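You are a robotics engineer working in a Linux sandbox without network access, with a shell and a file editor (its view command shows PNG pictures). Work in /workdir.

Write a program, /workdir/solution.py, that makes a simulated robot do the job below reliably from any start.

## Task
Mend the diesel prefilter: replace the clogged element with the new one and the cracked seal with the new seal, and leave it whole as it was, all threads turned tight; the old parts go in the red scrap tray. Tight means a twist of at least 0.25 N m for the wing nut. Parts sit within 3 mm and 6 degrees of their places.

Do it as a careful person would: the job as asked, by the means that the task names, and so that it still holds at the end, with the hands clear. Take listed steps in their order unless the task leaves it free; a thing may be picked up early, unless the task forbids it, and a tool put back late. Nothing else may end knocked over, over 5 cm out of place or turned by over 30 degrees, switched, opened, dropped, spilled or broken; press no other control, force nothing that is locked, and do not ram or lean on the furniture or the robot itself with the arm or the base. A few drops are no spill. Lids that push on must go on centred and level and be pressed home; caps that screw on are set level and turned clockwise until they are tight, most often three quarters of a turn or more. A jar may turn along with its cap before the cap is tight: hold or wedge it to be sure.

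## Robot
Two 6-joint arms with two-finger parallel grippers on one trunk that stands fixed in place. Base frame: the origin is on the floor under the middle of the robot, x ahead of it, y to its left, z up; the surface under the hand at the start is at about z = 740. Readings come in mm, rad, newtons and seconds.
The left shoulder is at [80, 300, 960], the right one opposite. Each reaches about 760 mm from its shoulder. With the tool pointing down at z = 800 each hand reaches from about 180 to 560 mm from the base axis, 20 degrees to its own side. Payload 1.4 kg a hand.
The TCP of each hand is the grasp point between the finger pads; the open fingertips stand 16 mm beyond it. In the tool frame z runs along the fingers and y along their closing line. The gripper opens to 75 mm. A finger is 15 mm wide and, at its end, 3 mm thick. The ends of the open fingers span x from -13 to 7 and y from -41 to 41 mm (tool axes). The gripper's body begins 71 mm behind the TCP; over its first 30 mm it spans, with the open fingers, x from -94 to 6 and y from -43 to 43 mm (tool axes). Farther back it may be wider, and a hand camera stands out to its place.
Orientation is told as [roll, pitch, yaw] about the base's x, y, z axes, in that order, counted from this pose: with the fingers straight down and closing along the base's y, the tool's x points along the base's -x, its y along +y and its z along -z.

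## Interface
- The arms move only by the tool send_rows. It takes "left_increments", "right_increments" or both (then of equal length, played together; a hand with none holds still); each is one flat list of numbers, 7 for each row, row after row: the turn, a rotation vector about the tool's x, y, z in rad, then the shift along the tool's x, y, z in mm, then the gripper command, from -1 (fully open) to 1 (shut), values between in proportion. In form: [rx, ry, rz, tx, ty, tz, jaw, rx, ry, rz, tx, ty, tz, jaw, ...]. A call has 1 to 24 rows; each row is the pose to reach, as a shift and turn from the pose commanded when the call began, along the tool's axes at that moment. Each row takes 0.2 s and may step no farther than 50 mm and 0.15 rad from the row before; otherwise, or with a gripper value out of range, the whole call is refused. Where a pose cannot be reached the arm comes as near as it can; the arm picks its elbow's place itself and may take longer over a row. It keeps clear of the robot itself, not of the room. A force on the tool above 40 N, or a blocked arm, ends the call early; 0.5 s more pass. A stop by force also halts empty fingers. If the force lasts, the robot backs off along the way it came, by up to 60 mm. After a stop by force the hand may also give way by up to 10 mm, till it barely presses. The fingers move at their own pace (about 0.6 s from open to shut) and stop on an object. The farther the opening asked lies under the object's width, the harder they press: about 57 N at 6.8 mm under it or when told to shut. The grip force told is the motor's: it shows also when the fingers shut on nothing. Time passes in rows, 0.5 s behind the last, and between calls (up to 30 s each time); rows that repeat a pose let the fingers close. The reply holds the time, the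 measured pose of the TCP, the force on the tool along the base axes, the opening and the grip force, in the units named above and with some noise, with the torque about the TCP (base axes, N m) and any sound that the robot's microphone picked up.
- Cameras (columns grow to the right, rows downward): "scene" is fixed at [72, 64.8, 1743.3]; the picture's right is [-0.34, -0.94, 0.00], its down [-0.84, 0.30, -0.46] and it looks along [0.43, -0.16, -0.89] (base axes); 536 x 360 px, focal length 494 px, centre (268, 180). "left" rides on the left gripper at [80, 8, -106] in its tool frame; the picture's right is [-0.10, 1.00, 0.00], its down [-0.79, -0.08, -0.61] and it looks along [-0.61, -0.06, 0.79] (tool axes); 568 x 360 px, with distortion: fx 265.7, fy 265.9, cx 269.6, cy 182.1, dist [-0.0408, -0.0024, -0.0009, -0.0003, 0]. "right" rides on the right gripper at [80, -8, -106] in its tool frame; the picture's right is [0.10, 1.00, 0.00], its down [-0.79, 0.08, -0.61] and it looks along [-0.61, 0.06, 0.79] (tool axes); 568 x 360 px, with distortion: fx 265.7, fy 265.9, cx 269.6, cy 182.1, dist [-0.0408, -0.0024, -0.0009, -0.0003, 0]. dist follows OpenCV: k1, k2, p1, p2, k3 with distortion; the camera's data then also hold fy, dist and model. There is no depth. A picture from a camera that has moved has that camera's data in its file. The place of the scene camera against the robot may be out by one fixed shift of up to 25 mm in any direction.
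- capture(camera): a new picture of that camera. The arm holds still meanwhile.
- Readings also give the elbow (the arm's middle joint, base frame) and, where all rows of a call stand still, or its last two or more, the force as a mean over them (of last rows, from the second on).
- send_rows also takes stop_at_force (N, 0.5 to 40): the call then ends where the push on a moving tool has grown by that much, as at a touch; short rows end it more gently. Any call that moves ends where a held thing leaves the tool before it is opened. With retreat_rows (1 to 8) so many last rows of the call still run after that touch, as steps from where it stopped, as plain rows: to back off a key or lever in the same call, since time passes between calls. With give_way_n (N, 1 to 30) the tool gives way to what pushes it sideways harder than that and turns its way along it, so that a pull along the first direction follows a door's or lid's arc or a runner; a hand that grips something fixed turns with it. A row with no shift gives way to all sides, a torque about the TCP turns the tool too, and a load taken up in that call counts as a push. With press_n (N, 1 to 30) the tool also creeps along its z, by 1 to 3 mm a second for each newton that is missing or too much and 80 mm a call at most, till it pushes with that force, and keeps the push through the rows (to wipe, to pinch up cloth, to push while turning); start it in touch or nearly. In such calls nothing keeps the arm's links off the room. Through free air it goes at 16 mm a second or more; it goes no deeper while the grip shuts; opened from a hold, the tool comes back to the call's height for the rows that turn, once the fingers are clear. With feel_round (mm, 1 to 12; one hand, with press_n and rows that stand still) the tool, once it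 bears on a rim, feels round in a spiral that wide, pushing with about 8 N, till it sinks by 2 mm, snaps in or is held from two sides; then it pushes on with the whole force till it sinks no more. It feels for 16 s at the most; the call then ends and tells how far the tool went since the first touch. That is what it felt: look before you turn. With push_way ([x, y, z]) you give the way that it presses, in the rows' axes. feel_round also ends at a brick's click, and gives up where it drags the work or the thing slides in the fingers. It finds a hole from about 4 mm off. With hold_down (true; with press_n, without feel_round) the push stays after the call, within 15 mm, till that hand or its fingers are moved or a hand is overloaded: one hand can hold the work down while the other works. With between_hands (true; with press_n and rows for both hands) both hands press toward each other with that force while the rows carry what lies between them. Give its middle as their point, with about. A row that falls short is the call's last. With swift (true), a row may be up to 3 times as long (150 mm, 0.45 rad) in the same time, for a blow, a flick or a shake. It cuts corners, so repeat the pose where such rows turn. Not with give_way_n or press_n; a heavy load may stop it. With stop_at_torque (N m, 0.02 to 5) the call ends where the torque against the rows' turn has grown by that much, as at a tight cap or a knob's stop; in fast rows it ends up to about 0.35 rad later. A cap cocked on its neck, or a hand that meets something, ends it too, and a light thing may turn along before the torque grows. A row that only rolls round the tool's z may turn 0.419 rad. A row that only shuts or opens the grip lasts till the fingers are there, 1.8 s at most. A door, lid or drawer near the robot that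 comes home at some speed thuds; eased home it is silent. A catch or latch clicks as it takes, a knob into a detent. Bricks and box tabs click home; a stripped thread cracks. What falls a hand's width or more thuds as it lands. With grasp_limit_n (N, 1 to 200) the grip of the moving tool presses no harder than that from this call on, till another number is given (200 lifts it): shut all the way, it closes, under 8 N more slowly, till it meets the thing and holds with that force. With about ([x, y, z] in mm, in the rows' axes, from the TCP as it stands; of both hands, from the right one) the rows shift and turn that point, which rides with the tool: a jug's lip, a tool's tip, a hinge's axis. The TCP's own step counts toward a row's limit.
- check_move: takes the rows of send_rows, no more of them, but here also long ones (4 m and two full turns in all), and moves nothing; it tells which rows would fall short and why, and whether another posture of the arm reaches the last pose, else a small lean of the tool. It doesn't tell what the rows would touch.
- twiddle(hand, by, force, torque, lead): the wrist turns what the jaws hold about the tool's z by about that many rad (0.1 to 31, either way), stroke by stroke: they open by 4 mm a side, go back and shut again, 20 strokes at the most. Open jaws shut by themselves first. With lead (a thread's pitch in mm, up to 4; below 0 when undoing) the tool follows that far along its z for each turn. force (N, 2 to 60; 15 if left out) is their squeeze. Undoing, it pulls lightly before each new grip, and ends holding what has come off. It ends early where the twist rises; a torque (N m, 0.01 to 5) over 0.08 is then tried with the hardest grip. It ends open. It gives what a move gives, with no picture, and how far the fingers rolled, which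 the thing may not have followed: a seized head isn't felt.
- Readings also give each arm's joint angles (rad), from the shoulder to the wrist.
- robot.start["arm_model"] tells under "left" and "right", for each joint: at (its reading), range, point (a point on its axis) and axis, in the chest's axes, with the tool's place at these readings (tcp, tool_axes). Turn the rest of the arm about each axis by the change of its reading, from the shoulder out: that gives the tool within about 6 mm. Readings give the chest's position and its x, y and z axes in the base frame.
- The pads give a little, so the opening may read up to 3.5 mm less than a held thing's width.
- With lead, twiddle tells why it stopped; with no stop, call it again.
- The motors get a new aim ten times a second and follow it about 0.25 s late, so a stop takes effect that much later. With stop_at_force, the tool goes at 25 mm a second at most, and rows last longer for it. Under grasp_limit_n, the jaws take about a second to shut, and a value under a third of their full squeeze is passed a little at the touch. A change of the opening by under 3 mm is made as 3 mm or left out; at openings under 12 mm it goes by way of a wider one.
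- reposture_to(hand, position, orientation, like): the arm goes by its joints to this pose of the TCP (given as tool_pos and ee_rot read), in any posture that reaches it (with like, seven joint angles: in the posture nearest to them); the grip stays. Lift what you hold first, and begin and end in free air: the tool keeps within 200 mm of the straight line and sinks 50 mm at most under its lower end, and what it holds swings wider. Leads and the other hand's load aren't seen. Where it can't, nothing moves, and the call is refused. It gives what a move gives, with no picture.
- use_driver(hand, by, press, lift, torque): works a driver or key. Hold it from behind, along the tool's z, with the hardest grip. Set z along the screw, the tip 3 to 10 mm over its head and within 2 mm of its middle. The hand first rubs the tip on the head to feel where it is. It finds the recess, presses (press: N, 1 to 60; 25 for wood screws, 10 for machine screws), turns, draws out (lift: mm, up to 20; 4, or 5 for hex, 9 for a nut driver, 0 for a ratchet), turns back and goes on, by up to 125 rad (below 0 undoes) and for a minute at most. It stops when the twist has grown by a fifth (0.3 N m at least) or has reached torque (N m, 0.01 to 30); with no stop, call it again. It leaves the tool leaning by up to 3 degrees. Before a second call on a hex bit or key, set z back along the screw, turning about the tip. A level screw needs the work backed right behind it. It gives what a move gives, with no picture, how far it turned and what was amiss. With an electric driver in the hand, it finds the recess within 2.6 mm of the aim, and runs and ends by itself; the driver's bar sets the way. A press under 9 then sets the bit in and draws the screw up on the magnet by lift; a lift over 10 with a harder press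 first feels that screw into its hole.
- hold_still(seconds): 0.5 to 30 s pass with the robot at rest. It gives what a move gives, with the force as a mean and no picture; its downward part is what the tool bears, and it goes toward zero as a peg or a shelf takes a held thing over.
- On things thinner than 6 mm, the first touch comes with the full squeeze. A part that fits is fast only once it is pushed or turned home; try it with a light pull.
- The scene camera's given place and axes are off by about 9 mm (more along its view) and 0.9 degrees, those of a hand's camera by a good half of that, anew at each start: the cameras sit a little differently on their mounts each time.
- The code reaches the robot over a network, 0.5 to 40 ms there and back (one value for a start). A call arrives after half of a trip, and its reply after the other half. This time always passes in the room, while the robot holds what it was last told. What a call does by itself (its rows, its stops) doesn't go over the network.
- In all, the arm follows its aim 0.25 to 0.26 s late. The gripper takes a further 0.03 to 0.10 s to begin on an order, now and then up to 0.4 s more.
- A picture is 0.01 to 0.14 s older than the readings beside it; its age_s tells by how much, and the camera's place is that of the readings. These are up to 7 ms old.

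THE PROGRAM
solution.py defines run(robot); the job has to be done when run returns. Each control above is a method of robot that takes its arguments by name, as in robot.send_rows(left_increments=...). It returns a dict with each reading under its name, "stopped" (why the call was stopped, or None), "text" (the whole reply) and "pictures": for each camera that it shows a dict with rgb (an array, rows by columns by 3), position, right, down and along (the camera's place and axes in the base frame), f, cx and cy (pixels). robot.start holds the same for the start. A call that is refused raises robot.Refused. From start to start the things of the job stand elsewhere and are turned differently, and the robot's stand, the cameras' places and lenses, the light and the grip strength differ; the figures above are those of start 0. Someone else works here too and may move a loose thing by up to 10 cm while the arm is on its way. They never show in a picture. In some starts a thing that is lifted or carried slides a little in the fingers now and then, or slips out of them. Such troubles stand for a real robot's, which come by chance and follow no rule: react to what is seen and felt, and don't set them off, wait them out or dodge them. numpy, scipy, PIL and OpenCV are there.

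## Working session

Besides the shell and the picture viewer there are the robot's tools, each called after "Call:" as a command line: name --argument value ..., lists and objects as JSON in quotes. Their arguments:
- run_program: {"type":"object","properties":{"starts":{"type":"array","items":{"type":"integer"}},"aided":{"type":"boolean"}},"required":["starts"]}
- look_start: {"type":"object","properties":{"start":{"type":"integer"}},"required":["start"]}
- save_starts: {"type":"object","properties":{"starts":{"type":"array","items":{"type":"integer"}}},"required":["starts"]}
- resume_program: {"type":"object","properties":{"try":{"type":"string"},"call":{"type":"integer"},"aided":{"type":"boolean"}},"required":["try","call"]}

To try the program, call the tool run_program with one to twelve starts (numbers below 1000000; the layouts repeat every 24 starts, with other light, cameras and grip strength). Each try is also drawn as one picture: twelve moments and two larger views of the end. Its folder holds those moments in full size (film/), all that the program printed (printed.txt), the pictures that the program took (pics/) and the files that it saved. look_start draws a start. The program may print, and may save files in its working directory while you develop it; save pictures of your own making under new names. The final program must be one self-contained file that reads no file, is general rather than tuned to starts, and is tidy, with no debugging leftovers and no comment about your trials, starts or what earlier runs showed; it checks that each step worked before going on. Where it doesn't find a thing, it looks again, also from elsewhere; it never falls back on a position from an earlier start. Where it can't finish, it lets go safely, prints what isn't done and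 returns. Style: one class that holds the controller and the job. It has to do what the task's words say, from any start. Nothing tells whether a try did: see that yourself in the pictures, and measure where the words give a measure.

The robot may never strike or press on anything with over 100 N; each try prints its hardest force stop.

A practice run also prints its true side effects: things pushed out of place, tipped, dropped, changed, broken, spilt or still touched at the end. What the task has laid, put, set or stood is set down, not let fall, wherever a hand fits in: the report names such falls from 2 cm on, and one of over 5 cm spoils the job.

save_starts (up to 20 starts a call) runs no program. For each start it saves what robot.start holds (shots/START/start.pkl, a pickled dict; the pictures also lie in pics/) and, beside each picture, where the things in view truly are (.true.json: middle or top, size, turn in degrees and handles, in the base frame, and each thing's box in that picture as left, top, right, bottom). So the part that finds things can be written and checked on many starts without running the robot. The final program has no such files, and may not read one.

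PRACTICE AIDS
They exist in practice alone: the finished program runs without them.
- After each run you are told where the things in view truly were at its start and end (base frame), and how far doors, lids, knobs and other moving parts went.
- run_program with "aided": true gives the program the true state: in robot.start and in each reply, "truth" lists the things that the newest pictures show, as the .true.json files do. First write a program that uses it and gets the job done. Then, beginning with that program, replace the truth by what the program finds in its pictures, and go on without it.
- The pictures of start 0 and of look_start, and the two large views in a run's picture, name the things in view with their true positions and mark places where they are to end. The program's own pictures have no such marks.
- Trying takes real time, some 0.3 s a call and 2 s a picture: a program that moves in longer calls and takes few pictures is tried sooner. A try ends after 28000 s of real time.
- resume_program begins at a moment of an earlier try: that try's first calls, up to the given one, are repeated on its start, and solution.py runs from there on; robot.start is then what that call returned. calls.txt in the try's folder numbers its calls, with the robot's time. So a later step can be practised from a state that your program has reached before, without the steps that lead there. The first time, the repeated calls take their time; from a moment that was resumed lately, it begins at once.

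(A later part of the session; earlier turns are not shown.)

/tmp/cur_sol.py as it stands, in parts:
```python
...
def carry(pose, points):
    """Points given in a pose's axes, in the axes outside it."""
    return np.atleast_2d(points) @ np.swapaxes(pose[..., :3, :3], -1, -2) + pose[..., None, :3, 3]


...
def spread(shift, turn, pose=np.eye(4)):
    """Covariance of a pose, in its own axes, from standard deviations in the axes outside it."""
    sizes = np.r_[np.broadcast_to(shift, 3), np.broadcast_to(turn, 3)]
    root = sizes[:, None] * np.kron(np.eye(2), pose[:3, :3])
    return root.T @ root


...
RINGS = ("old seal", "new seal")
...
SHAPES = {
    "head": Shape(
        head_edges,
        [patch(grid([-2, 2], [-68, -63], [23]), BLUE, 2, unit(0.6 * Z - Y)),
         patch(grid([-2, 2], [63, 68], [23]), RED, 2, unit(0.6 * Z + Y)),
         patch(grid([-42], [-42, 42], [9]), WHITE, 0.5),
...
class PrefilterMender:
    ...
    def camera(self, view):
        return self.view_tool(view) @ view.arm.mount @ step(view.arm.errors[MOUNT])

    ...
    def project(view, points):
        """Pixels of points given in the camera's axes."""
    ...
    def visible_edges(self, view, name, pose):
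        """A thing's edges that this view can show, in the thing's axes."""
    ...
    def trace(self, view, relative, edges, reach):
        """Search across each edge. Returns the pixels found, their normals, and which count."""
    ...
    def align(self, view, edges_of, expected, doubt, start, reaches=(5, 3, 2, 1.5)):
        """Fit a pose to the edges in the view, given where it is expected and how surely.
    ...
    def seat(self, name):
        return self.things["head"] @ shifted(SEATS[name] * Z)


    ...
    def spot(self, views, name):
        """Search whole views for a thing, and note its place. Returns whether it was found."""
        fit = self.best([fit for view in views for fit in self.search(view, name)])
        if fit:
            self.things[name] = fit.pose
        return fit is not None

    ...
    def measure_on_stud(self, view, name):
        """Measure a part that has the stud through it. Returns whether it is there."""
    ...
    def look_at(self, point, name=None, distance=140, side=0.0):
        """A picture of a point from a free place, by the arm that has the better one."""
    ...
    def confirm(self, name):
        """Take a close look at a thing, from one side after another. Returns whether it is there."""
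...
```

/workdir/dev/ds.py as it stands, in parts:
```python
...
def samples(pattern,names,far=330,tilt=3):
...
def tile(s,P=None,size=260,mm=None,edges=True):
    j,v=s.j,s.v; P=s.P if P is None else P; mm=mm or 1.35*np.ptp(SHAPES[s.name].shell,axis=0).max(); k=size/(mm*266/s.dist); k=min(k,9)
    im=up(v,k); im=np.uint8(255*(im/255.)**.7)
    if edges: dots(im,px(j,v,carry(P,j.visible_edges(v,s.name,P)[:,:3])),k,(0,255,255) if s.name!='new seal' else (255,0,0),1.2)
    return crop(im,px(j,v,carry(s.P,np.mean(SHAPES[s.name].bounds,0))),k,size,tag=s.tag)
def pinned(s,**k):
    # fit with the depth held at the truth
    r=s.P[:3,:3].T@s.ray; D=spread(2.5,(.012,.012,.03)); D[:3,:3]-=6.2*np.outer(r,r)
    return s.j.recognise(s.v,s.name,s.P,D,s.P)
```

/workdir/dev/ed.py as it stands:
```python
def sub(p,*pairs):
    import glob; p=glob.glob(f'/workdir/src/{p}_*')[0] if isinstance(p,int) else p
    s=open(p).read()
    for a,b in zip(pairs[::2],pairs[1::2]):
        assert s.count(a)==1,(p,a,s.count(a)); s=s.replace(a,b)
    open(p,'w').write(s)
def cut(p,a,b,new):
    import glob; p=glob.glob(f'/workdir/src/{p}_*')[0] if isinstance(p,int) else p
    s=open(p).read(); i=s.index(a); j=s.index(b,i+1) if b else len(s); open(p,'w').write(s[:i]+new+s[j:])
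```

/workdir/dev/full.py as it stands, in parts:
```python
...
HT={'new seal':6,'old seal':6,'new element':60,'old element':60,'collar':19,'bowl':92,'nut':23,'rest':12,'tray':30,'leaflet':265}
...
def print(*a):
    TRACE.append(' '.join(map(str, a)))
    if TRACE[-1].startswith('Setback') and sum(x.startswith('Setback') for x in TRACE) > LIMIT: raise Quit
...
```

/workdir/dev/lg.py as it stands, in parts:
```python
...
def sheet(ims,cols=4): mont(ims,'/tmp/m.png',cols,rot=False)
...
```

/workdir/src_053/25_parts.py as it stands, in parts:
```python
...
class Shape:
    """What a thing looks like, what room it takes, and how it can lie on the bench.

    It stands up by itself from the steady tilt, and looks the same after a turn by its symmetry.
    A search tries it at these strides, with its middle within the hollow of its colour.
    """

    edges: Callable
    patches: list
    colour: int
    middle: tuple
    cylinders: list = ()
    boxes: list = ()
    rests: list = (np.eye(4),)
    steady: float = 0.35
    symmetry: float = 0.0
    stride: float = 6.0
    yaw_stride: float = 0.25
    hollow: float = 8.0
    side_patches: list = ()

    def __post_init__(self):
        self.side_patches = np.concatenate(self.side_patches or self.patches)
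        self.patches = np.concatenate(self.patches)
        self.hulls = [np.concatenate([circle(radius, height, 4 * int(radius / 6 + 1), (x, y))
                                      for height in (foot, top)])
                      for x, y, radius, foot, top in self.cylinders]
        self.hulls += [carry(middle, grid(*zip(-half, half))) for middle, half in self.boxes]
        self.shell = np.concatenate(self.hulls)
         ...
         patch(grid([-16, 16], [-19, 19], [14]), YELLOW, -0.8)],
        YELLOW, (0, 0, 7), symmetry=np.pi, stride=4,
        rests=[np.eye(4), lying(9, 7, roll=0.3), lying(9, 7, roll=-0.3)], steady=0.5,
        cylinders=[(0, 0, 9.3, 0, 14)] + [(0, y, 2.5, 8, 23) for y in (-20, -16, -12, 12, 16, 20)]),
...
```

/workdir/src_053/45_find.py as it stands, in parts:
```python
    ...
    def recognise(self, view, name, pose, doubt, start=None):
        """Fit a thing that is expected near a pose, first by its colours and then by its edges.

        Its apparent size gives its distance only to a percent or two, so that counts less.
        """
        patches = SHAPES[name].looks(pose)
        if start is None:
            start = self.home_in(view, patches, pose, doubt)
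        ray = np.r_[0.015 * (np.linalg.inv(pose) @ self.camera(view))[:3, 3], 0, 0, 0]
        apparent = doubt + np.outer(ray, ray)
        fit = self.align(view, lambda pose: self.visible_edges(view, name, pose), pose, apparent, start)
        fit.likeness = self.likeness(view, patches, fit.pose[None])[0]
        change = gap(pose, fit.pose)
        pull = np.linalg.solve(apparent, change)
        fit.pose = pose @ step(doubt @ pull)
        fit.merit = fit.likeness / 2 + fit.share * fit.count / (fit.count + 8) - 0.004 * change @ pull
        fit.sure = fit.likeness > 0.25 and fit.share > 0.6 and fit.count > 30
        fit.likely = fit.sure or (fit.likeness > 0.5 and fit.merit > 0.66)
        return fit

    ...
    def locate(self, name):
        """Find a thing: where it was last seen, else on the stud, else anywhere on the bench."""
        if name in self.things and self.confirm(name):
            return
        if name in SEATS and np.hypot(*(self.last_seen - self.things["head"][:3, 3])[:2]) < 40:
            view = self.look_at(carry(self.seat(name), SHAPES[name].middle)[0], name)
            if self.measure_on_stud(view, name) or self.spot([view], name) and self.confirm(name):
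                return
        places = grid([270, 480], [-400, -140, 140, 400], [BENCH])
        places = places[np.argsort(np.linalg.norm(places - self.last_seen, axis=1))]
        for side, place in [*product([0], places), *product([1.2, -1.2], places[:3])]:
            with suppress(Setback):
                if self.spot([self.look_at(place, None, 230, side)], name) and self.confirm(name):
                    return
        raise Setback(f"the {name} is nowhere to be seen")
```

```bash
cd /workdir && cat dev/ds.py; cat dev/v6.py; cat src/40_vision.py
```

```text
# dataset of (job, view, name, true pose, situation) from aided runs
import sys; sys.path.insert(0,'/workdir/dev')
from lg import *
def samples(pattern,names,far=330,tilt=3):
    for d in sorted(glob.glob(f'/workdir/runs/{pattern}')):
        R=Run(d.split('/')[-1]+'/../'+d.split('/')[-1]) if 0 else Run(d.split('/')[-1]); fc=R.truth(R.n0)['filter bowl']['centre']
        for n in R.caps():
            T={x['name']:x for x in R.call(n)[2].get('truth') or []}
            if not any(TN[k] in T for k in names) or 'head' not in R.D['states'][n]['things']: continue
            j,v=R.view(n)
            if len(v.arm.sightings)<6: continue
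            for k in names:
                if TN[k] not in T or T[TN[k]]['tilt']>tilt: continue
                P=tpose(j,T,k,fc); m=carry(P,SHAPES[k].middle)[0]; eye=j.camera(v)[:3,3]; dist=np.linalg.norm(m-eye)
                if dist>far: continue
                e=j.visible_edges(v,k,P); full=SHAPES[k].edges(carry(np.linalg.inv(P),eye)[0])
                if len(e)<(.15 if k in RINGS else .4)*len(full): continue
                sit='hand' if v.arm.load==k else 'stud' if np.hypot(*(P-j.things['head'])[:2,3])<10 else 'tray' if k.startswith('old') and abs(P[2,3]-BENCH-4)<1.5 else 'bench'
                if sit=='stud' and k not in('nut','bowl') and 'bowl' in j.things and j.on_stud('bowl'): continue
                if sit=='stud' and v.arm.load: continue
                yield SimpleNamespace(j=j,v=v,name=k,P=P,tilt=T[TN[k]]['tilt'],sit=sit,dist=dist,ray=unit(m-eye),tag=f"{d.split('start')[-1]}/{n}",near=np.hypot(*(P-j.things['head'])[:2,3])<130)
def tile(s,P=None,size=260,mm=None,edges=True):
    j,v=s.j,s.v; P=s.P if P is None else P; mm=mm or 1.35*np.ptp(SHAPES[s.name].shell,axis=0).max(); k=size/(mm*266/s.dist); k=min(k,9)
    im=up(v,k); im=np.uint8(255*(im/255.)**.7)
    if edges: dots(im,px(j,v,carry(P,j.visible_edges(v,s.name,P)[:,:3])),k,(0,255,255) if s.name!='new seal' else (255,0,0),1.2)
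    return crop(im,px(j,v,carry(s.P,np.mean(SHAPES[s.name].bounds,0))),k,size,tag=s.tag)
def pinned(s,**k):
    # fit with the depth held at the truth
    r=s.P[:3,:3].T@s.ray; D=spread(2.5,(.012,.012,.03)); D[:3,:3]-=6.2*np.outer(r,r)
    return s.j.recognise(s.v,s.name,s.P,D,s.P)
# offline accuracy of measure / measure_on_stud / check_load / spot: v6.py PATTERN names...
from ds import *
import collections
G=collections.defaultdict(list); rng=np.random.default_rng(0); ims=[]
for s in samples(sys.argv[1],sys.argv[2:],300,40):
    j,v,k=copy.copy(s.j),s.v,s.name; j.things=dict(j.things); F=[]; rec=j.recognise; j.recognise=lambda *a,**kw:(F.append(rec(*a,**kw)),F[-1])[1]
    if int(s.tag.split("/")[1])<54: continue
    uv=px(j,v,carry(s.P,SHAPES[k].middle))[0]
    if abs(uv[0]-270)>90 or not 50<uv[1]<260: continue
    if s.sit=='stud' and any(o in j.things and j.on_stud(o) and SEATS[o]>SEATS[k] for o in SEATS if o!='bowl' and k!='bowl') or k=='bowl' and 'nut' in j.things and j.on_stud('nut'): continue
    if k=='tray' and (v.arm.load or s.dist<220) or s.sit=='stud' and k in RINGS and s.dist<200: continue
    if s.sit=='hand':
        if not s.near: continue
        W=j.view_tool(v); m=HT[k]/2*Z; v.arm.hold=shifted(rng.normal(size=3)*(1.2,.3,1.2)+(carry(s.P,m)-carry(W@v.arm.hold,m))[0]@W[:3,:3]*(1,0,1))@v.arm.hold; j.check_load(v.arm,v); P=j.view_tool(v)@v.arm.hold; ok=j.best(F).share>.5
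    elif s.sit=='stud': ok=j.measure_on_stud(v,k); P=j.best(F).pose
    else: j.things[k]=shifted(rng.normal(size=3)*(3,3,1))@s.P; ok=j.measure(v,k); P=j.things[k]
    f=min(F,key=lambda f:abs(f.pose-P).max()); m=HT[k]/2*Z; e=(carry(P,m)-carry(s.P,m))[0]; dl=np.degrees(lean(P))-s.tilt
    G[k,s.sit].append([ok,np.hypot(*e[:2]),e[2],dl,f.likeness,f.share,f.count])
    if not ok or np.linalg.norm(e)>(3.5 if s.near else 6) or abs(dl)>4: len(ims)<21 and print(s.tag,k,s.sit,ok,e.round(1),'lean %.0f/%d'%(dl+s.tilt,s.tilt),'[%.2f %.2f %d]'%(f.likeness,f.share,f.count)); ims.append(tile(s,f.pose,200))
for k in sorted(G):
    x=np.array(G[k],float); print(k,len(x),'ok %.2f'%x[:,0].mean(),'xy',np.percentile(x[:,1],[50,95]).round(1),'z',np.percentile(x[:,2],[5,50,95]).round(1),'lean',np.percentile(x[:,3],[5,95]).round(),'like',np.percentile(x[:,4],[5,50]),'share',np.percentile(x[:,5],[5,50]))
if ims: sheet(ims[:21],7)
    # ------------------------------------------------------------ seeing

    def look(self, arm):
        """A picture of this arm's camera, its colours set by the wood of the bench."""
        picture = self.robot.capture(camera=arm.name)["pictures"][arm.name]
        image = cv2.GaussianBlur(np.asarray(picture["rgb"], np.float32), (0, 0), 0.6)
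        red, blue = self.tints(image)
        wood = (red > 0.12) & (red < 0.5) & (blue < -0.2) & (blue > -0.7) & (image[..., 0] > 60)
        if wood.mean() > 0.05:
            arm.gain = np.float32([163, 125, 86]) / np.median(image[wood], axis=0)
        image = image * arm.gain
        red, blue = self.tints(image)
        view = SimpleNamespace(arm=arm, lens=picture, colours=None, opening=self.opening(arm),
                               image=np.dstack([image, 25 * red - 50 * blue]),
                               joints=arm.joints, play=arm.play, slack=arm.slack)
        view.clear = self.clear_of_fingers(view)
        return view

    @staticmethod
    def tints(image):
        logs = np.log(image[..., :3] + 10)
        return logs[..., 0] - logs[..., 1], logs[..., 2] - logs[..., 1]

    def colours(self, view):
        """For each colour and pixel: 1 where it is that colour, -1 where not, 0 where unknown."""
        if view.colours is None:
            red, blue = self.tints(view.image)
            light = view.image[..., :3].mean(2)
            grey = (0.24 - np.hypot(red - 0.02, blue + 0.02)) / 0.06
            wood = np.minimum((1 - np.hypot((red - 0.29) / 0.2, (blue + 0.38) / 0.2)) / 0.25,
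                              (light - 55) / 15)
            maps = np.clip([
                wood, grey, np.minimum(grey, (light - 125) / 25),
                np.minimum(grey, (30 - np.abs(light - 55)) / 12), (36 - view.image[..., 0]) / 10,
                np.minimum(red - 0.58, blue + 0.38) / 0.1,
                np.minimum((blue - 0.25) / 0.1, (light - 42) / 10),
                np.minimum(-0.15 - red, -0.15 - blue) / 0.1,
                (-0.62 - blue) / 0.08, (-0.43 - blue) / 0.06], -1, 1)
            maps = np.array([cv2.GaussianBlur(layer, (0, 0), 1.0) for layer in maps])
            view.colours = np.pad(maps * view.clear, ((0, 0), (1, 1), (1, 1)))
        return view.colours

    def view_tool(self, view):
        return self.true_pose(view.arm, view.arm.errors, view.joints + view.slack, view.play)

    def camera(self, view):
        return self.view_tool(view) @ view.arm.mount @ step(view.arm.errors[MOUNT])

    @staticmethod
    def project(view, points):
        """Pixels of points given in the camera's axes."""
        lens = view.lens
        depth = np.maximum(points[..., 2], 0.6 * np.hypot(points[..., 0], points[..., 1]) + 1e-6)
        x, y = points[..., 0] / depth, points[..., 1] / depth
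        k1, k2, p1, p2, k3 = lens["dist"]
        square = x * x + y * y
        scale = 1 + square * (k1 + square * (k2 + square * k3))
        column = lens["f"] * (x * scale + 2 * p1 * x * y + p2 * (square + 2 * x * x))
        row = lens["fy"] * (y * scale + 2 * p2 * x * y + p1 * (square + 2 * y * y))
        return np.stack([column + lens["cx"] - 0.5, row + lens["cy"] - 0.5], -1)

    def clear_of_fingers(self, view):
        """The pixels that the gripper leaves free."""
        to_camera = np.linalg.inv(view.arm.mount @ step(view.arm.errors[MOUNT]))
        finger = np.r_[[(7, 31, -73), (7, 25, -55)], FINGER_OUTLINE, [(-90, 2, -71)]]
        outlines = [(finger + Y * view.opening / 2) * (1, side, 1) for side in (1, -1)]
        outlines.append([(7, -62, -69), (7, 62, -69), (7, 62, -130), (7, -62, -130)])
        covered = np.zeros(view.image.shape[:2], np.uint8)
        for outline in outlines:
            pixels = self.project(view, carry(to_camera, outline))
            cv2.fillPoly(covered, [np.round(pixels).astype(np.int32)], 1)
        covered[[0, -1]] = covered[:, [0, -1]] = 1
        return cv2.dilate(covered, np.ones((7, 7), np.uint8)) == 0

    def in_sight(self, view, points, but=()):
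        """Which points the camera sees past the fingers and past the known things."""
        camera = self.camera(view)
        pixels = self.project(view, carry(np.linalg.inv(camera), points))
        pixels = np.clip(np.round(pixels), 0, np.array(view.clear.shape[::-1]) - 1).astype(int)
        held = {view.arm.load: self.view_tool(view) @ view.arm.hold} if view.arm.load else {}
        in_tool = np.abs(carry(np.linalg.inv(self.view_tool(view)), points))
        between_fingers = (in_tool < (35, view.opening / 2 + 1, 35)).all(1) & (view.opening > 22)
        clear = view.clear[pixels[:, 1], pixels[:, 0]] | between_fingers
        return clear & ~self.hidden(camera[:3, 3], points, but, held)

    def hidden(self, eye, points, but=(), held=()):
        """Which points the known things hide from the eye."""
        hidden = np.zeros(len(points), bool)
        for name, pose in {**self.things, **dict(held)}.items():
            if name not in but:
                local = carry(np.linalg.inv(pose), np.r_[points, [eye]])
                for solid in SHAPES[name].cylinders:
                    hidden |= behind(local[:-1], local[-1], solid, 1.5) & ~self.touches(local[:-1], solid)
                    hidden |= behind(local[:-1], local[-1], solid, -0.7)
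        return hidden

    @staticmethod
    def touches(points, solid):
        x, y, radius, foot, top = solid
        return ((np.hypot(points[:, 0] - x, points[:, 1] - y) < radius + 2)
                & (points[:, 2] > foot - 2) & (points[:, 2] < top + 2))

    def visible_edges(self, view, name, pose):
        """A thing's edges that this view can show, in the thing's axes."""
        eye = carry(np.linalg.inv(pose), self.camera(view)[:3, 3])[0]
        edges = SHAPES[name].edges(eye)
        seen = self.in_sight(view, carry(pose, edges[:, :3]), but=[name])
        for solid in SHAPES[name].cylinders:
            seen &= ~behind(edges[:, :3], eye, solid, -0.7)
        return edges[seen]

    def trace(self, view, relative, edges, reach):
        """Search across each edge. Returns the pixels found, their normals, and which count."""
        pixels = self.project(view, carry(relative, edges[:, :3]))
        along = unit(self.project(view, carry(relative, edges[:, :3] + 0.1 * edges[:, 3:6]))
                     - pixels)
        normals = along[:, ::-1] * (-1, 1)
        offsets = np.arange(-reach - 1, reach + 1.01, 0.25)
        across = pixels[:, None] + offsets[:, None] * normals[:, None]
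        profile = sum(cv2.remap(view.image, np.float32(across + k * along[:, None]), None,
                                cv2.INTER_LINEAR, borderMode=cv2.BORDER_REPLICATE)
                      for k in (-1, 0, 1)) / 3
        slope, offsets = (profile[:, 6:] - profile[:, :-6]) / 1.5, offsets[3:-3]
        strength = np.where(edges[:, 6:].any(1)[:, None], (slope * edges[:, None, 6:]).sum(2),
                            np.linalg.norm(slope, axis=2) / np.sqrt(3))
        before, at, after = strength[:, :-2], strength[:, 1:-1], strength[:, 2:]
        merit = at * (at >= before) * (at >= after) * np.exp(-0.5 * (offsets[1:-1] / reach) ** 2)
        best = np.arange(len(edges)), merit.argmax(1)
        fine = (before - after)[best] / (2 * (before - 2 * at + after)[best] - 1e-9)
        found = offsets[1:-1][best[1]] + 0.25 * np.clip(fine, -1, 1)
        return pixels + found[:, None] * normals, normals, merit[best] > 3

    def align(self, view, edges_of, expected, doubt, start, reaches=(5, 3, 2, 1.5)):
        """Fit a pose to the edges in the view, given where it is expected and how surely.

        Returns the pose, the share and number of edges that match, and what the picture
        alone tells: an information matrix and its pull away from the fitted pose.
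        """
        pose, prior, to_camera = start, np.linalg.inv(doubt), np.linalg.inv(self.camera(view))
        for reach in reaches:
            edges, relative = edges_of(pose), to_camera @ pose
            if len(edges) < 6:
                return SimpleNamespace(pose=start, share=0, count=0)
            pixels, normals, found = self.trace(view, relative, edges, reach)
            trials = relative @ step(np.r_[np.zeros((1, 6)), 1e-4 * np.eye(6)])
            misses = ((self.project(view, carry(trials, edges[:, :3])) - pixels) * normals).sum(2)
            miss, slope = misses[0], (misses[1:] - misses[0]).T / 1e-4
            change, back = np.zeros(6), gap(pose, expected)
            for scale in np.geomspace(reach, reach / 4, 6):
                weighted = slope.T * 1.5 * found / (1 + ((miss + slope @ change) / scale) ** 2)
                change = np.linalg.solve(weighted @ slope + prior, prior @ back - weighted @ miss)
            pose, miss = pose @ step(change), miss + slope @ change
        matched = found & (np.abs(miss) < 0.9)
        return SimpleNamespace(pose=pose, share=matched.mean(), count=matched.sum(),
                               information=weighted @ slope, pull=-weighted @ miss)

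    def likeness(self, view, patches, poses):
        """How well the colours in the view suit each pose, from -1 to 1."""
        total = np.zeros(len(poses))
        for first in range(0, len(poses), 4000):
            relative = np.linalg.inv(self.camera(view)) @ poses[first:first + 4000]
            points = carry(relative, patches[:, :3])
            normals = patches[:, 3:6] @ np.swapaxes(relative[:, :3, :3], 1, 2)
            maps = self.colours(view)
            pixels = np.clip(self.project(view, points) + 1.5, 0,
                             np.array(maps.shape[:0:-1]) - 1).astype(int)
            slant = (normals * unit(points)).sum(2)
            weights = patches[:, 7] * (slant >= patches[:, 8]) * (slant <= patches[:, 9])
            values = maps[patches[:, 6].astype(int), pixels[..., 1], pixels[..., 0]]
            total[first:first + 4000] = (values * weights).sum(1) / np.abs(weights).sum(1)
        return total

    def home_in(self, view, patches, pose, doubt):
        """The pose near this one that suits the colours best, by narrowing random trials."""
        mean, cloud, prior = np.zeros(6), doubt, np.linalg.inv(doubt)
        for _ in range(7):
            trials = mean + self.random.normal(size=(600, 6)) @ np.linalg.cholesky(cloud).T
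            trials[0] = mean
            merit = (self.likeness(view, patches, pose @ step(trials))
                     - 0.004 * ((trials @ prior) * trials).sum(1))
            best = trials[np.argsort(-merit)[:30]]
            mean, cloud = best[:10].mean(0), np.cov(best.T) + 0.002 * doubt
        return pose @ step(mean)

    # ------------------------------------------------------------ calibrating

    def sight_fingers(self, view):
        """Measure from the open fingers how the camera sits on the hand."""
        arm, tool, edges = view.arm, self.view_tool(view), finger_edges(view.opening)
        swings = gap(np.eye(4), arm.mount @ step(np.diag(ERROR_SIZES[MOUNT]))
                     @ np.linalg.inv(arm.mount))
        starts = [(0, 0, 0)] if arm.finger_sightings else product((-1.2, 0, 1.2), repeat=3)
        fits = [self.align(view, lambda _: edges, tool, swings.T @ swings,
                           tool @ step(np.array(start) @ swings[:3]), (12, 7, 4, 2, 1.5))
                for start in starts]
        fit = max(fits, key=lambda fit: fit.share)
        if fit.share > 0.7:
            arm.finger_sightings.append(self.sighting(view, fit, spread(0.1, 0.001)))
            self.calibrate(arm)
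            view.clear = self.clear_of_fingers(view)

    def sighting(self, view, fit, slack):
        """What a fit tells about the arm: a pose seen from the camera, and its weight."""
        doubt = np.linalg.inv(fit.information + np.linalg.inv(spread(30, 0.3)))
        seen = np.linalg.inv(self.camera(view)) @ fit.pose
        return SimpleNamespace(joints=view.joints, play=view.play, seen=seen,
                               bias=doubt @ fit.pull,
                               weight=np.linalg.inv(np.linalg.cholesky(doubt + slack)))

    def head_miss(self, arm, errors, joints, play, seen):
        """How far from its place the head appears with these errors."""
        camera = self.true_pose(arm, errors, joints, play) @ arm.mount @ step(errors[MOUNT])
        return gap(self.things["head"], camera @ seen)

    def calibrate(self, arm):
        """Estimate the arm's errors from all sightings of the head and of the fingers."""
        def stacked(sightings, field):
            return np.array([getattr(sighting, field) for sighting in sightings])

        def misses(errors):
            rows = [gap(np.eye(4), arm.mount @ step(errors[MOUNT]) @ sighting.seen)
                    for sighting in arm.finger_sightings]
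            if arm.sightings:
                rows += list(self.head_miss(arm, errors, *(
                    stacked(arm.sightings, field) for field in ("joints", "play", "seen"))))
            return np.einsum("nij,nj->ni", weights, rows + biases)

        everything = arm.finger_sightings + arm.sightings
        weights, biases = stacked(everything, "weight"), stacked(everything, "bias")
        for attempt in range(3):
            miss = misses(arm.errors)
            trust = np.repeat(1 / (1 + (miss ** 2).sum(1) / 20 * (attempt > 0)), 6)
            slope = np.transpose([(misses(arm.errors + 1e-3 * nudge) - miss).ravel() / 1e-3
                                  for nudge in np.diag(ERROR_SIZES)])
            doubt = np.linalg.inv(slope.T @ (slope * trust[:, None]) + np.eye(30))
            pull = slope.T @ (trust * miss.ravel()) + (arm.errors - USUAL_ERRORS) / ERROR_SIZES
            arm.errors = arm.errors - ERROR_SIZES * (doubt @ pull)
        arm.doubt = doubt * np.outer(ERROR_SIZES, ERROR_SIZES)

    def sight_head(self, view, stack=("head",), start=None):
        """Fix the camera's place by the filter's head, and by parts that sit centred on it."""
        arm, head = view.arm, self.things["head"]

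        def edges_of(pose):
            known = dict(self.things)
            moved = pose @ np.linalg.inv(head)
            self.things = {name: moved @ place for name, place in known.items()}
            edges = [self.visible_edges(view, name, self.things[name])
                     + SEATS.get(name, 0) * np.eye(10)[2] for name in stack]
            self.things = known
            return np.concatenate(edges)

        seen = np.linalg.inv(self.camera(view)) @ head
        joints = view.joints + view.slack
        by_errors = np.transpose([self.head_miss(arm, arm.errors + nudge, joints, view.play, seen)
                                  for nudge in 1e-5 * np.eye(30)]) / 1e-5
        by_slack = self.head_miss(arm, arm.errors, joints + np.diag(JOINT_SLACK), view.play, seen).T
        doubt = by_errors @ arm.doubt @ by_errors.T + 6 * by_slack @ by_slack.T + spread(0.3, 0.001)
        if start is None:
            patches = np.concatenate([SHAPES[name].patches + SEATS.get(name, 0) * np.eye(10)[2]
                                      for name in stack])
            vague = np.trace(doubt[:3, :3]) > 4 ** 2
            start = self.home_in(view, patches, head, doubt) if vague else head
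        fit = self.align(view, edges_of, head, doubt, start, (7, 5, 3, 2, 1.5))
        if fit.share < 0.6 or fit.count < 45:
            return False
        sighting = self.sighting(view, fit, by_slack @ by_slack.T)
        arm.sightings.append(sighting)
        self.calibrate(arm)
        miss = self.head_miss(arm, arm.errors, view.joints, view.play, sighting.seen)
        miss = sighting.weight.T @ sighting.weight @ (miss + sighting.bias)
        view.slack = -JOINT_SLACK * (by_slack.T @ miss)
        if view.joints is arm.joints:
            arm.slack = view.slack
        return True

    def seat(self, name):
        return self.things["head"] @ shifted(SEATS[name] * Z)
```

```bash
cd /workdir/dev && cat > v11.py <<'E'
# depth-from-size error along the ray, per part and situation
from ds import *
import collections
G=collections.defaultdict(list)
for s in samples(sys.argv[1],sys.argv[2:],260,3):
    if not s.near and s.sit!='hand' or int(s.tag.split("/")[1])<54: continue
    if s.sit=='hand' and not s.near: continue
    r=s.P[:3,:3].T@s.ray; D=spread(2,(.03,.03,.03)); D[:3,:3]+=100*np.outer(r,r)
    f=s.j.align(s.v,lambda p:s.j.visible_edges(s.v,s.name,p),s.P,D,s.P)
    if f.share>.6:
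        m=HT[s.name]/2*Z; G[s.name,s.sit].append(((carry(f.pose,m)-carry(s.P,m))[0]@s.ray,s.dist,s.tag))
for k in sorted(G):
    x=np.array([g[0] for g in G[k]]); print(k,len(x),'dist %.0f'%np.mean([g[1] for g in G[k]]),np.percentile(x,[2,16,50,84,98]).round(1))
by=collections.defaultdict(list)
for e,d,t in G['nut','hand']: by[t.split('/')[0]].append(round(e,1))
for k in by: print(k,np.array(by[k][:8]))
E
python3 v11.py '05[23]_*' nut collar bowl 'new element' 'new seal'
```

```text
('bowl', 'hand') 72 dist 125 [-2.9 -2.2 -1.5 -0.9 -0.1]
('bowl', 'stud') 259 dist 195 [-4.2 -3.3 -2.2 -1.   0.5]
('collar', 'hand') 23 dist 147 [-2.2 -2.  -1.  -0.3  0.2]
('collar', 'stud') 48 dist 225 [-2.9 -2.1 -0.7  0.8  2.4]
('new element', 'bench') 22 dist 215 [-2.5 -0.9  0.2  2.2  7.2]
('new element', 'hand') 23 dist 151 [-1.9 -0.8 -0.3  0.2  0.8]
('new element', 'stud') 14 dist 252 [-9.2 -7.9 -2.9 -1.6 -1.1]
('new seal', 'bench') 6 dist 195 [-0.4 -0.3  0.1  0.3  0.4]
('new seal', 'hand') 38 dist 157 [-2.9 -1.8 -0.6  0.3  1.3]
('new seal', 'stud') 37 dist 235 [-3.9 -1.5 -0.8  0.   1.4]
('nut', 'hand') 108 dist 149 [-7.6 -6.1 -4.9 -3.3 -1.5]
('nut', 'stud') 209 dist 171 [-2.2 -0.9  1.3  4.4 10.4]
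177 [-1.2 -2.6]
188 [-2.6 -2.7]
189 [ 0.8 -5.3]
190 [-4.2 -5.7]
191 [-4.2 -5.5]
192 [-4.4 -4.4 -3.7 -4.6]
193 [-3.8 -5.4]
194 [-5.5 -6.8]
195 [-5.7 -6.1 -5.9 -6.1 -5.3 -5.5 -5.7 -6.1]
196 [-4.8 -5.4]
197 [-3.9 -5. ]
178 [-6.3 -6.4]
198 [-3.  -3.5]
199 [-3.8 -4.3]
200 [-2.9 -3.7]
201 [-3.  -3.1 -2.2 -4.5]
202 [-2.2 -5.9]
203 [-3.1 -3.5]
204 [-3.1 -5.2 -6.2 -5.1 -4.  -5.5 -3.5 -8.6]
205 [-5.3 -6.8]
206 [-5.1 -6.3]
```

```bash
cd /workdir/dev && cat > /tmp/v12.py <<'E'
import sys; sys.path.insert(0,'/workdir/dev')
from ds import *
ims=[]; seen=set(); R=[]
for s in samples('053_*',['nut'],260,3):
    if s.sit!='hand' or not s.near: continue
    f=pinned(s); e=s.j.visible_edges(s.v,'nut',f.pose); rel=np.linalg.inv(s.j.camera(s.v))@f.pose
    p,n,ok=s.j.trace(s.v,rel,e,2); m=((p-s.j.project(s.v,carry(rel,e[:,:3])))*n).sum(1)*s.dist/266
    sg=np.sign(carry(np.linalg.inv(f.pose),s.j.camera(s.v)[:3,3])[0,0])
    R+=[(round(x[0]*sg/2)*2,round(abs(x[1])/2)*2,round(x[2]/2)*2,mm) for x,mm,o in zip(e,m,ok) if o]
    r=s.tag.split('/')[0]
    if r not in seen and s.P[2,3]<900 and len(ims)<6: seen.add(r); ims.append(tile(s,f.pose,480,56))
sheet(ims,3)
import collections
G=collections.defaultdict(list)
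for *k,m in R: G[tuple(k)].append(m)
for k in sorted(G):
    if len(G[k])>8: print(k,len(G[k]),np.median(G[k]).round(2),np.std(G[k]).round(2))
E
python3 /tmp/v12.py; grep -n "def drum" -A22 ../src/20_shapes.py; grep -n "def bore" -A12 ../src/20_shapes.py
```

```text
(-8, 2, 14) 72 0.44 0.22
(-8, 4, 14) 71 0.4 0.22
(-8, 6, 14) 54 0.36 0.27
(-6, 6, 14) 68 0.34 0.25
(-4, 0, 14) 56 -0.02 0.18
(-4, 2, 14) 61 -0.05 0.17
(-4, 8, 14) 13 0.36 0.15
(-2, 4, 14) 56 -0.04 0.28
(-2, 10, 16) 47 0.02 0.3
(-2, 14, 22) 72 0.06 0.24
(-2, 16, 22) 71 0.3 0.34
(-2, 18, 22) 71 0.49 0.31
(-2, 20, 22) 71 0.49 0.36
(-2, 22, 14) 9 0.38 0.61
(-2, 22, 20) 22 -0.34 0.4
(0, 4, 14) 57 0.15 0.39
(2, 4, 14) 53 0.0 0.33
(2, 10, 4) 72 0.13 0.29
(2, 14, 4) 72 0.11 0.27
(2, 16, 6) 144 0.15 0.26
(2, 18, 8) 72 0.03 0.24
(2, 20, 10) 72 -0.09 0.24
(2, 22, 12) 70 -0.01 0.39
(2, 22, 14) 53 0.79 0.24
(2, 22, 16) 51 0.82 0.31
(2, 22, 18) 52 0.78 0.5
(2, 22, 20) 114 0.65 0.48
(4, 0, 14) 53 0.02 0.26
(4, 2, 14) 54 0.11 0.27
(4, 8, 0) 45 -0.04 0.21
(6, 6, 0) 61 0.05 0.27
(8, 0, 0) 27 0.21 0.33
(8, 2, 0) 61 0.28 0.33
(8, 4, 0) 64 0.19 0.24
(8, 6, 0) 11 0.17 0.3
41:def drum(radius, foot, top, eye, change):
42-    """The outline of an upright cylinder."""
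43-    edges = []
44-    for height, open_end in ((foot, eye[2] < foot), (top, eye[2] > top)):
45-        end = rim(radius, height, int(12 + 1.5 * radius), change)
46-        edges.append(end[(end[:, :2] @ eye[:2] > radius ** 2) != open_end])
47-    half = np.arccos(min(1.0, radius / (np.hypot(*eye[:2]) + 1e-9)))
48-    if half > 0.6:
49-        for angle in bearing(eye) + np.array([half, -half]):
50-            side = radius * np.array([np.cos(angle), np.sin(angle)])
51-            edges.append(line([*side, foot], [*side, top], int((top - foot) / 4.5), change))
52-    return around(np.concatenate(edges), Z * (foot + top) / 2, eye)
53-
54-
55-def bore(radius, foot, top, eye, change):
56-    """The mouth of a hole, at the end that is turned to the eye."""
57-    height = top if eye[2] > top else foot
58-    edges = around(rim(radius, height, 14, change), Z * height, eye)
59-    return edges if abs(unit(eye - Z * (foot + top) / 2)[2]) > 0.45 else edges[:0]
60-
61-
62-def slab(low, high, eye, spacing, change, taper=0.0):
63-    """The outline of a flat box between two corners, its foot set in by the taper."""
55:def bore(radius, foot, top, eye, change):
56-    """The mouth of a hole, at the end that is turned to the eye."""
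57-    height = top if eye[2] > top else foot
58-    edges = around(rim(radius, height, 14, change), Z * height, eye)
59-    return edges if abs(unit(eye - Z * (foot + top) / 2)[2]) > 0.45 else edges[:0]
60-
61-
62-def slab(low, high, eye, spacing, change, taper=0.0):
63-    """The outline of a flat box between two corners, its foot set in by the taper."""
64-    corners = np.array([low[:2], (high[0], low[1]), high[:2], (low[0], high[1])], float)
65-    sides = []
66-    for start, end in zip(corners, np.roll(corners, -1, 0)):
67-        side = line([*start, high[2]], [*end, high[2]], int(np.hypot(*(end - start)) / spacing), change)
```

View /tmp/m.png

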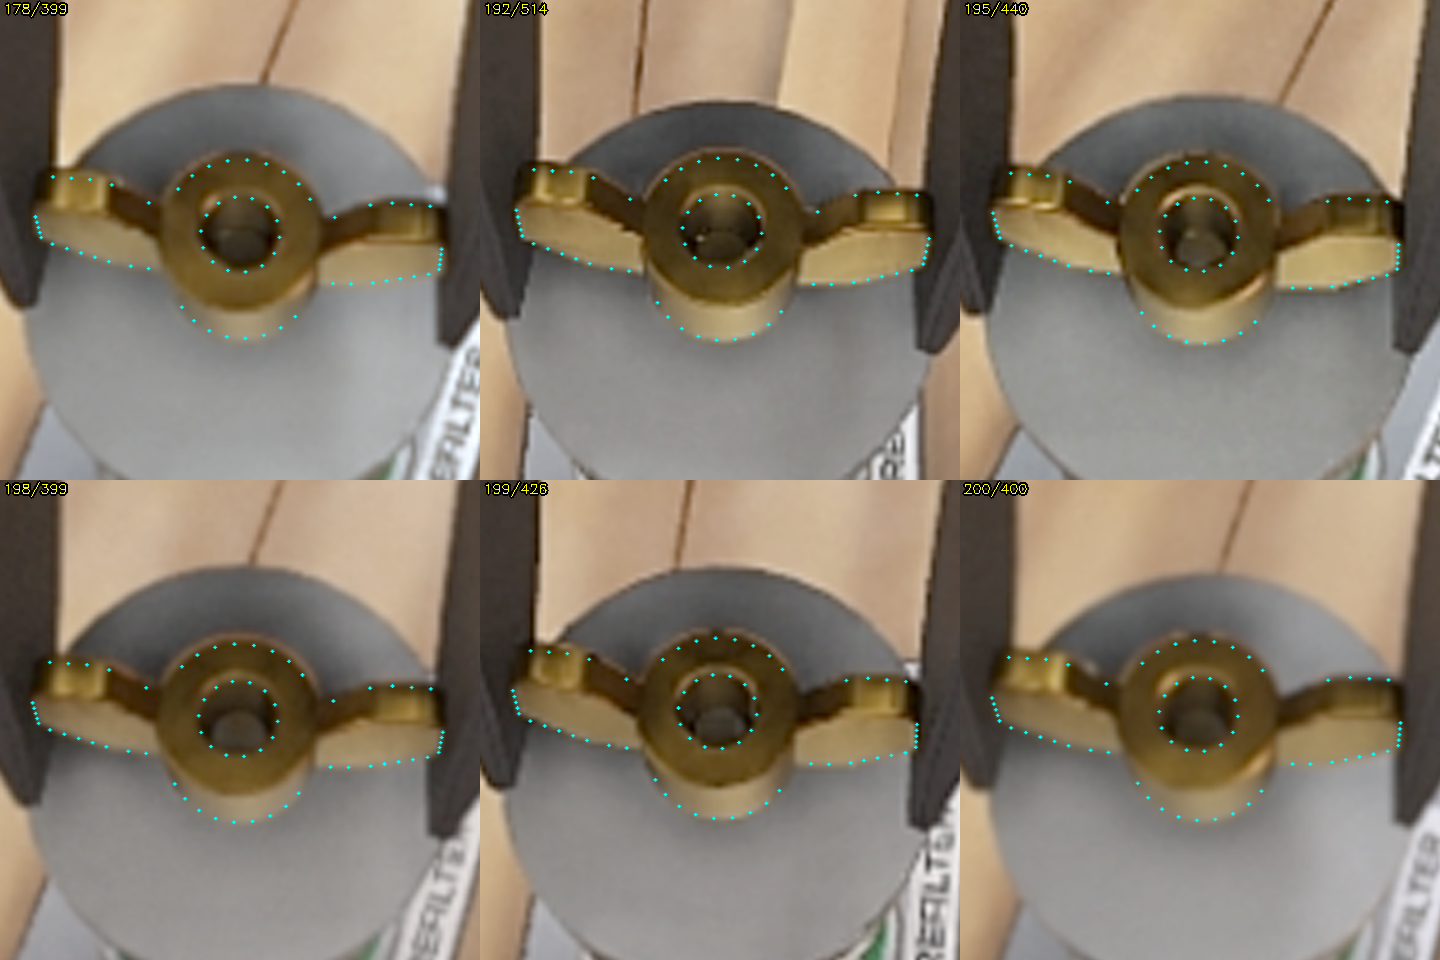

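```bash
cd /workdir/dev && python3 v6.py '053_*' nut 2>&1 | tail -8; python3 - <<'E'
from ed import *
sub(25,'''    A search tries it at these strides, with its middle within the hollow of its colour.
''','''    A search tries it at these strides, with its middle within the hollow of its colour.
    Its apparent size tells its distance only to within the size error.
''','''    hollow: float = 8.0
''','''    hollow: float = 8.0
    size_error: float = 0.015
''','YELLOW, (0, 0, 7), symmetry=np.pi, stride=4,\n','YELLOW, (0, 0, 7), symmetry=np.pi, stride=4, size_error=0.04,\n')
sub(45,'''first by its colours and then by its edges.

        Its apparent size gives its distance only to a percent or two, so that counts less.
        """
''','''first by its colours and then by its edges."""
''','np.r_[0.015 * (np','np.r_[SHAPES[name].size_error * (np',
'''            view = self.look_at(carry(self.seat(name), SHAPES[name].middle)[0], name)
            if self.measure_on_stud(view, name) or self.spot([view], name) and self.confirm(name):
                return
''','''            for side in (0, 1.2, -1.2) if name in RINGS else (0,):
                view = self.look_at(carry(self.seat(name), SHAPES[name].middle)[0], name, side=side)
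                if self.measure_on_stud(view, name) or self.spot([view], name) and self.confirm(name):
                    return
''')
E
python3 v6.py '053_*' nut 2>&1 | tail -8
```

```text
204/420 nut hand True [ 0.5 -1.1  6.4] lean 1/1 [0.24 0.82 54]
204/424 nut hand True [ 1.3 -1.7  5.4] lean 1/1 [0.23 0.82 54]
204/444 nut hand True [-0.7  0.3  4.2] lean 2/5 [0.74 0.71 52]
204/452 nut hand True [ 0. -0.  1.] lean 1/5 [0.71 0.78 57]
206/444 nut hand True [-0.4 -1.4  5.2] lean 2/0 [0.16 0.94 61]
('nut', 'bench') 44 ok 1.00 xy [1.2 2.7] z [-1.6  0.3  1.3] lean [0. 0.] like [0.74 0.91] share [0.75 0.87]
('nut', 'hand') 42 ok 1.00 xy [0.7 1.7] z [-0.5  1.3  5.2] lean [-2.  2.] like [0.1  0.21] share [0.68 0.82]
('nut', 'stud') 113 ok 1.00 xy [0.3 0.6] z [-0.7  0.4  1.1] lean [0. 0.] like [0.67 0.81] share [0.74 0.87]
204/420 nut hand True [ 0.1 -0.8  4.3] lean 1/1 [0.27 0.82 54]
204/452 nut hand True [ 0.  -0.1  0.3] lean 1/5 [0.65 0.79 58]
('nut', 'bench') 44 ok 1.00 xy [1.2 2.7] z [-1.7  0.2  1.5] lean [0. 0.] like [0.74 0.91] share [0.75 0.88]
('nut', 'hand') 42 ok 1.00 xy [0.6 1.1] z [-1.7  0.3  2.7] lean [-3.  2.] like [0.1  0.19] share [0.68 0.84]
('nut', 'stud') 113 ok 1.00 xy [0.3 0.6] z [-0.4  0.5  1.4] lean [0. 0.] like [0.68 0.82] share [0.75 0.87]
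```

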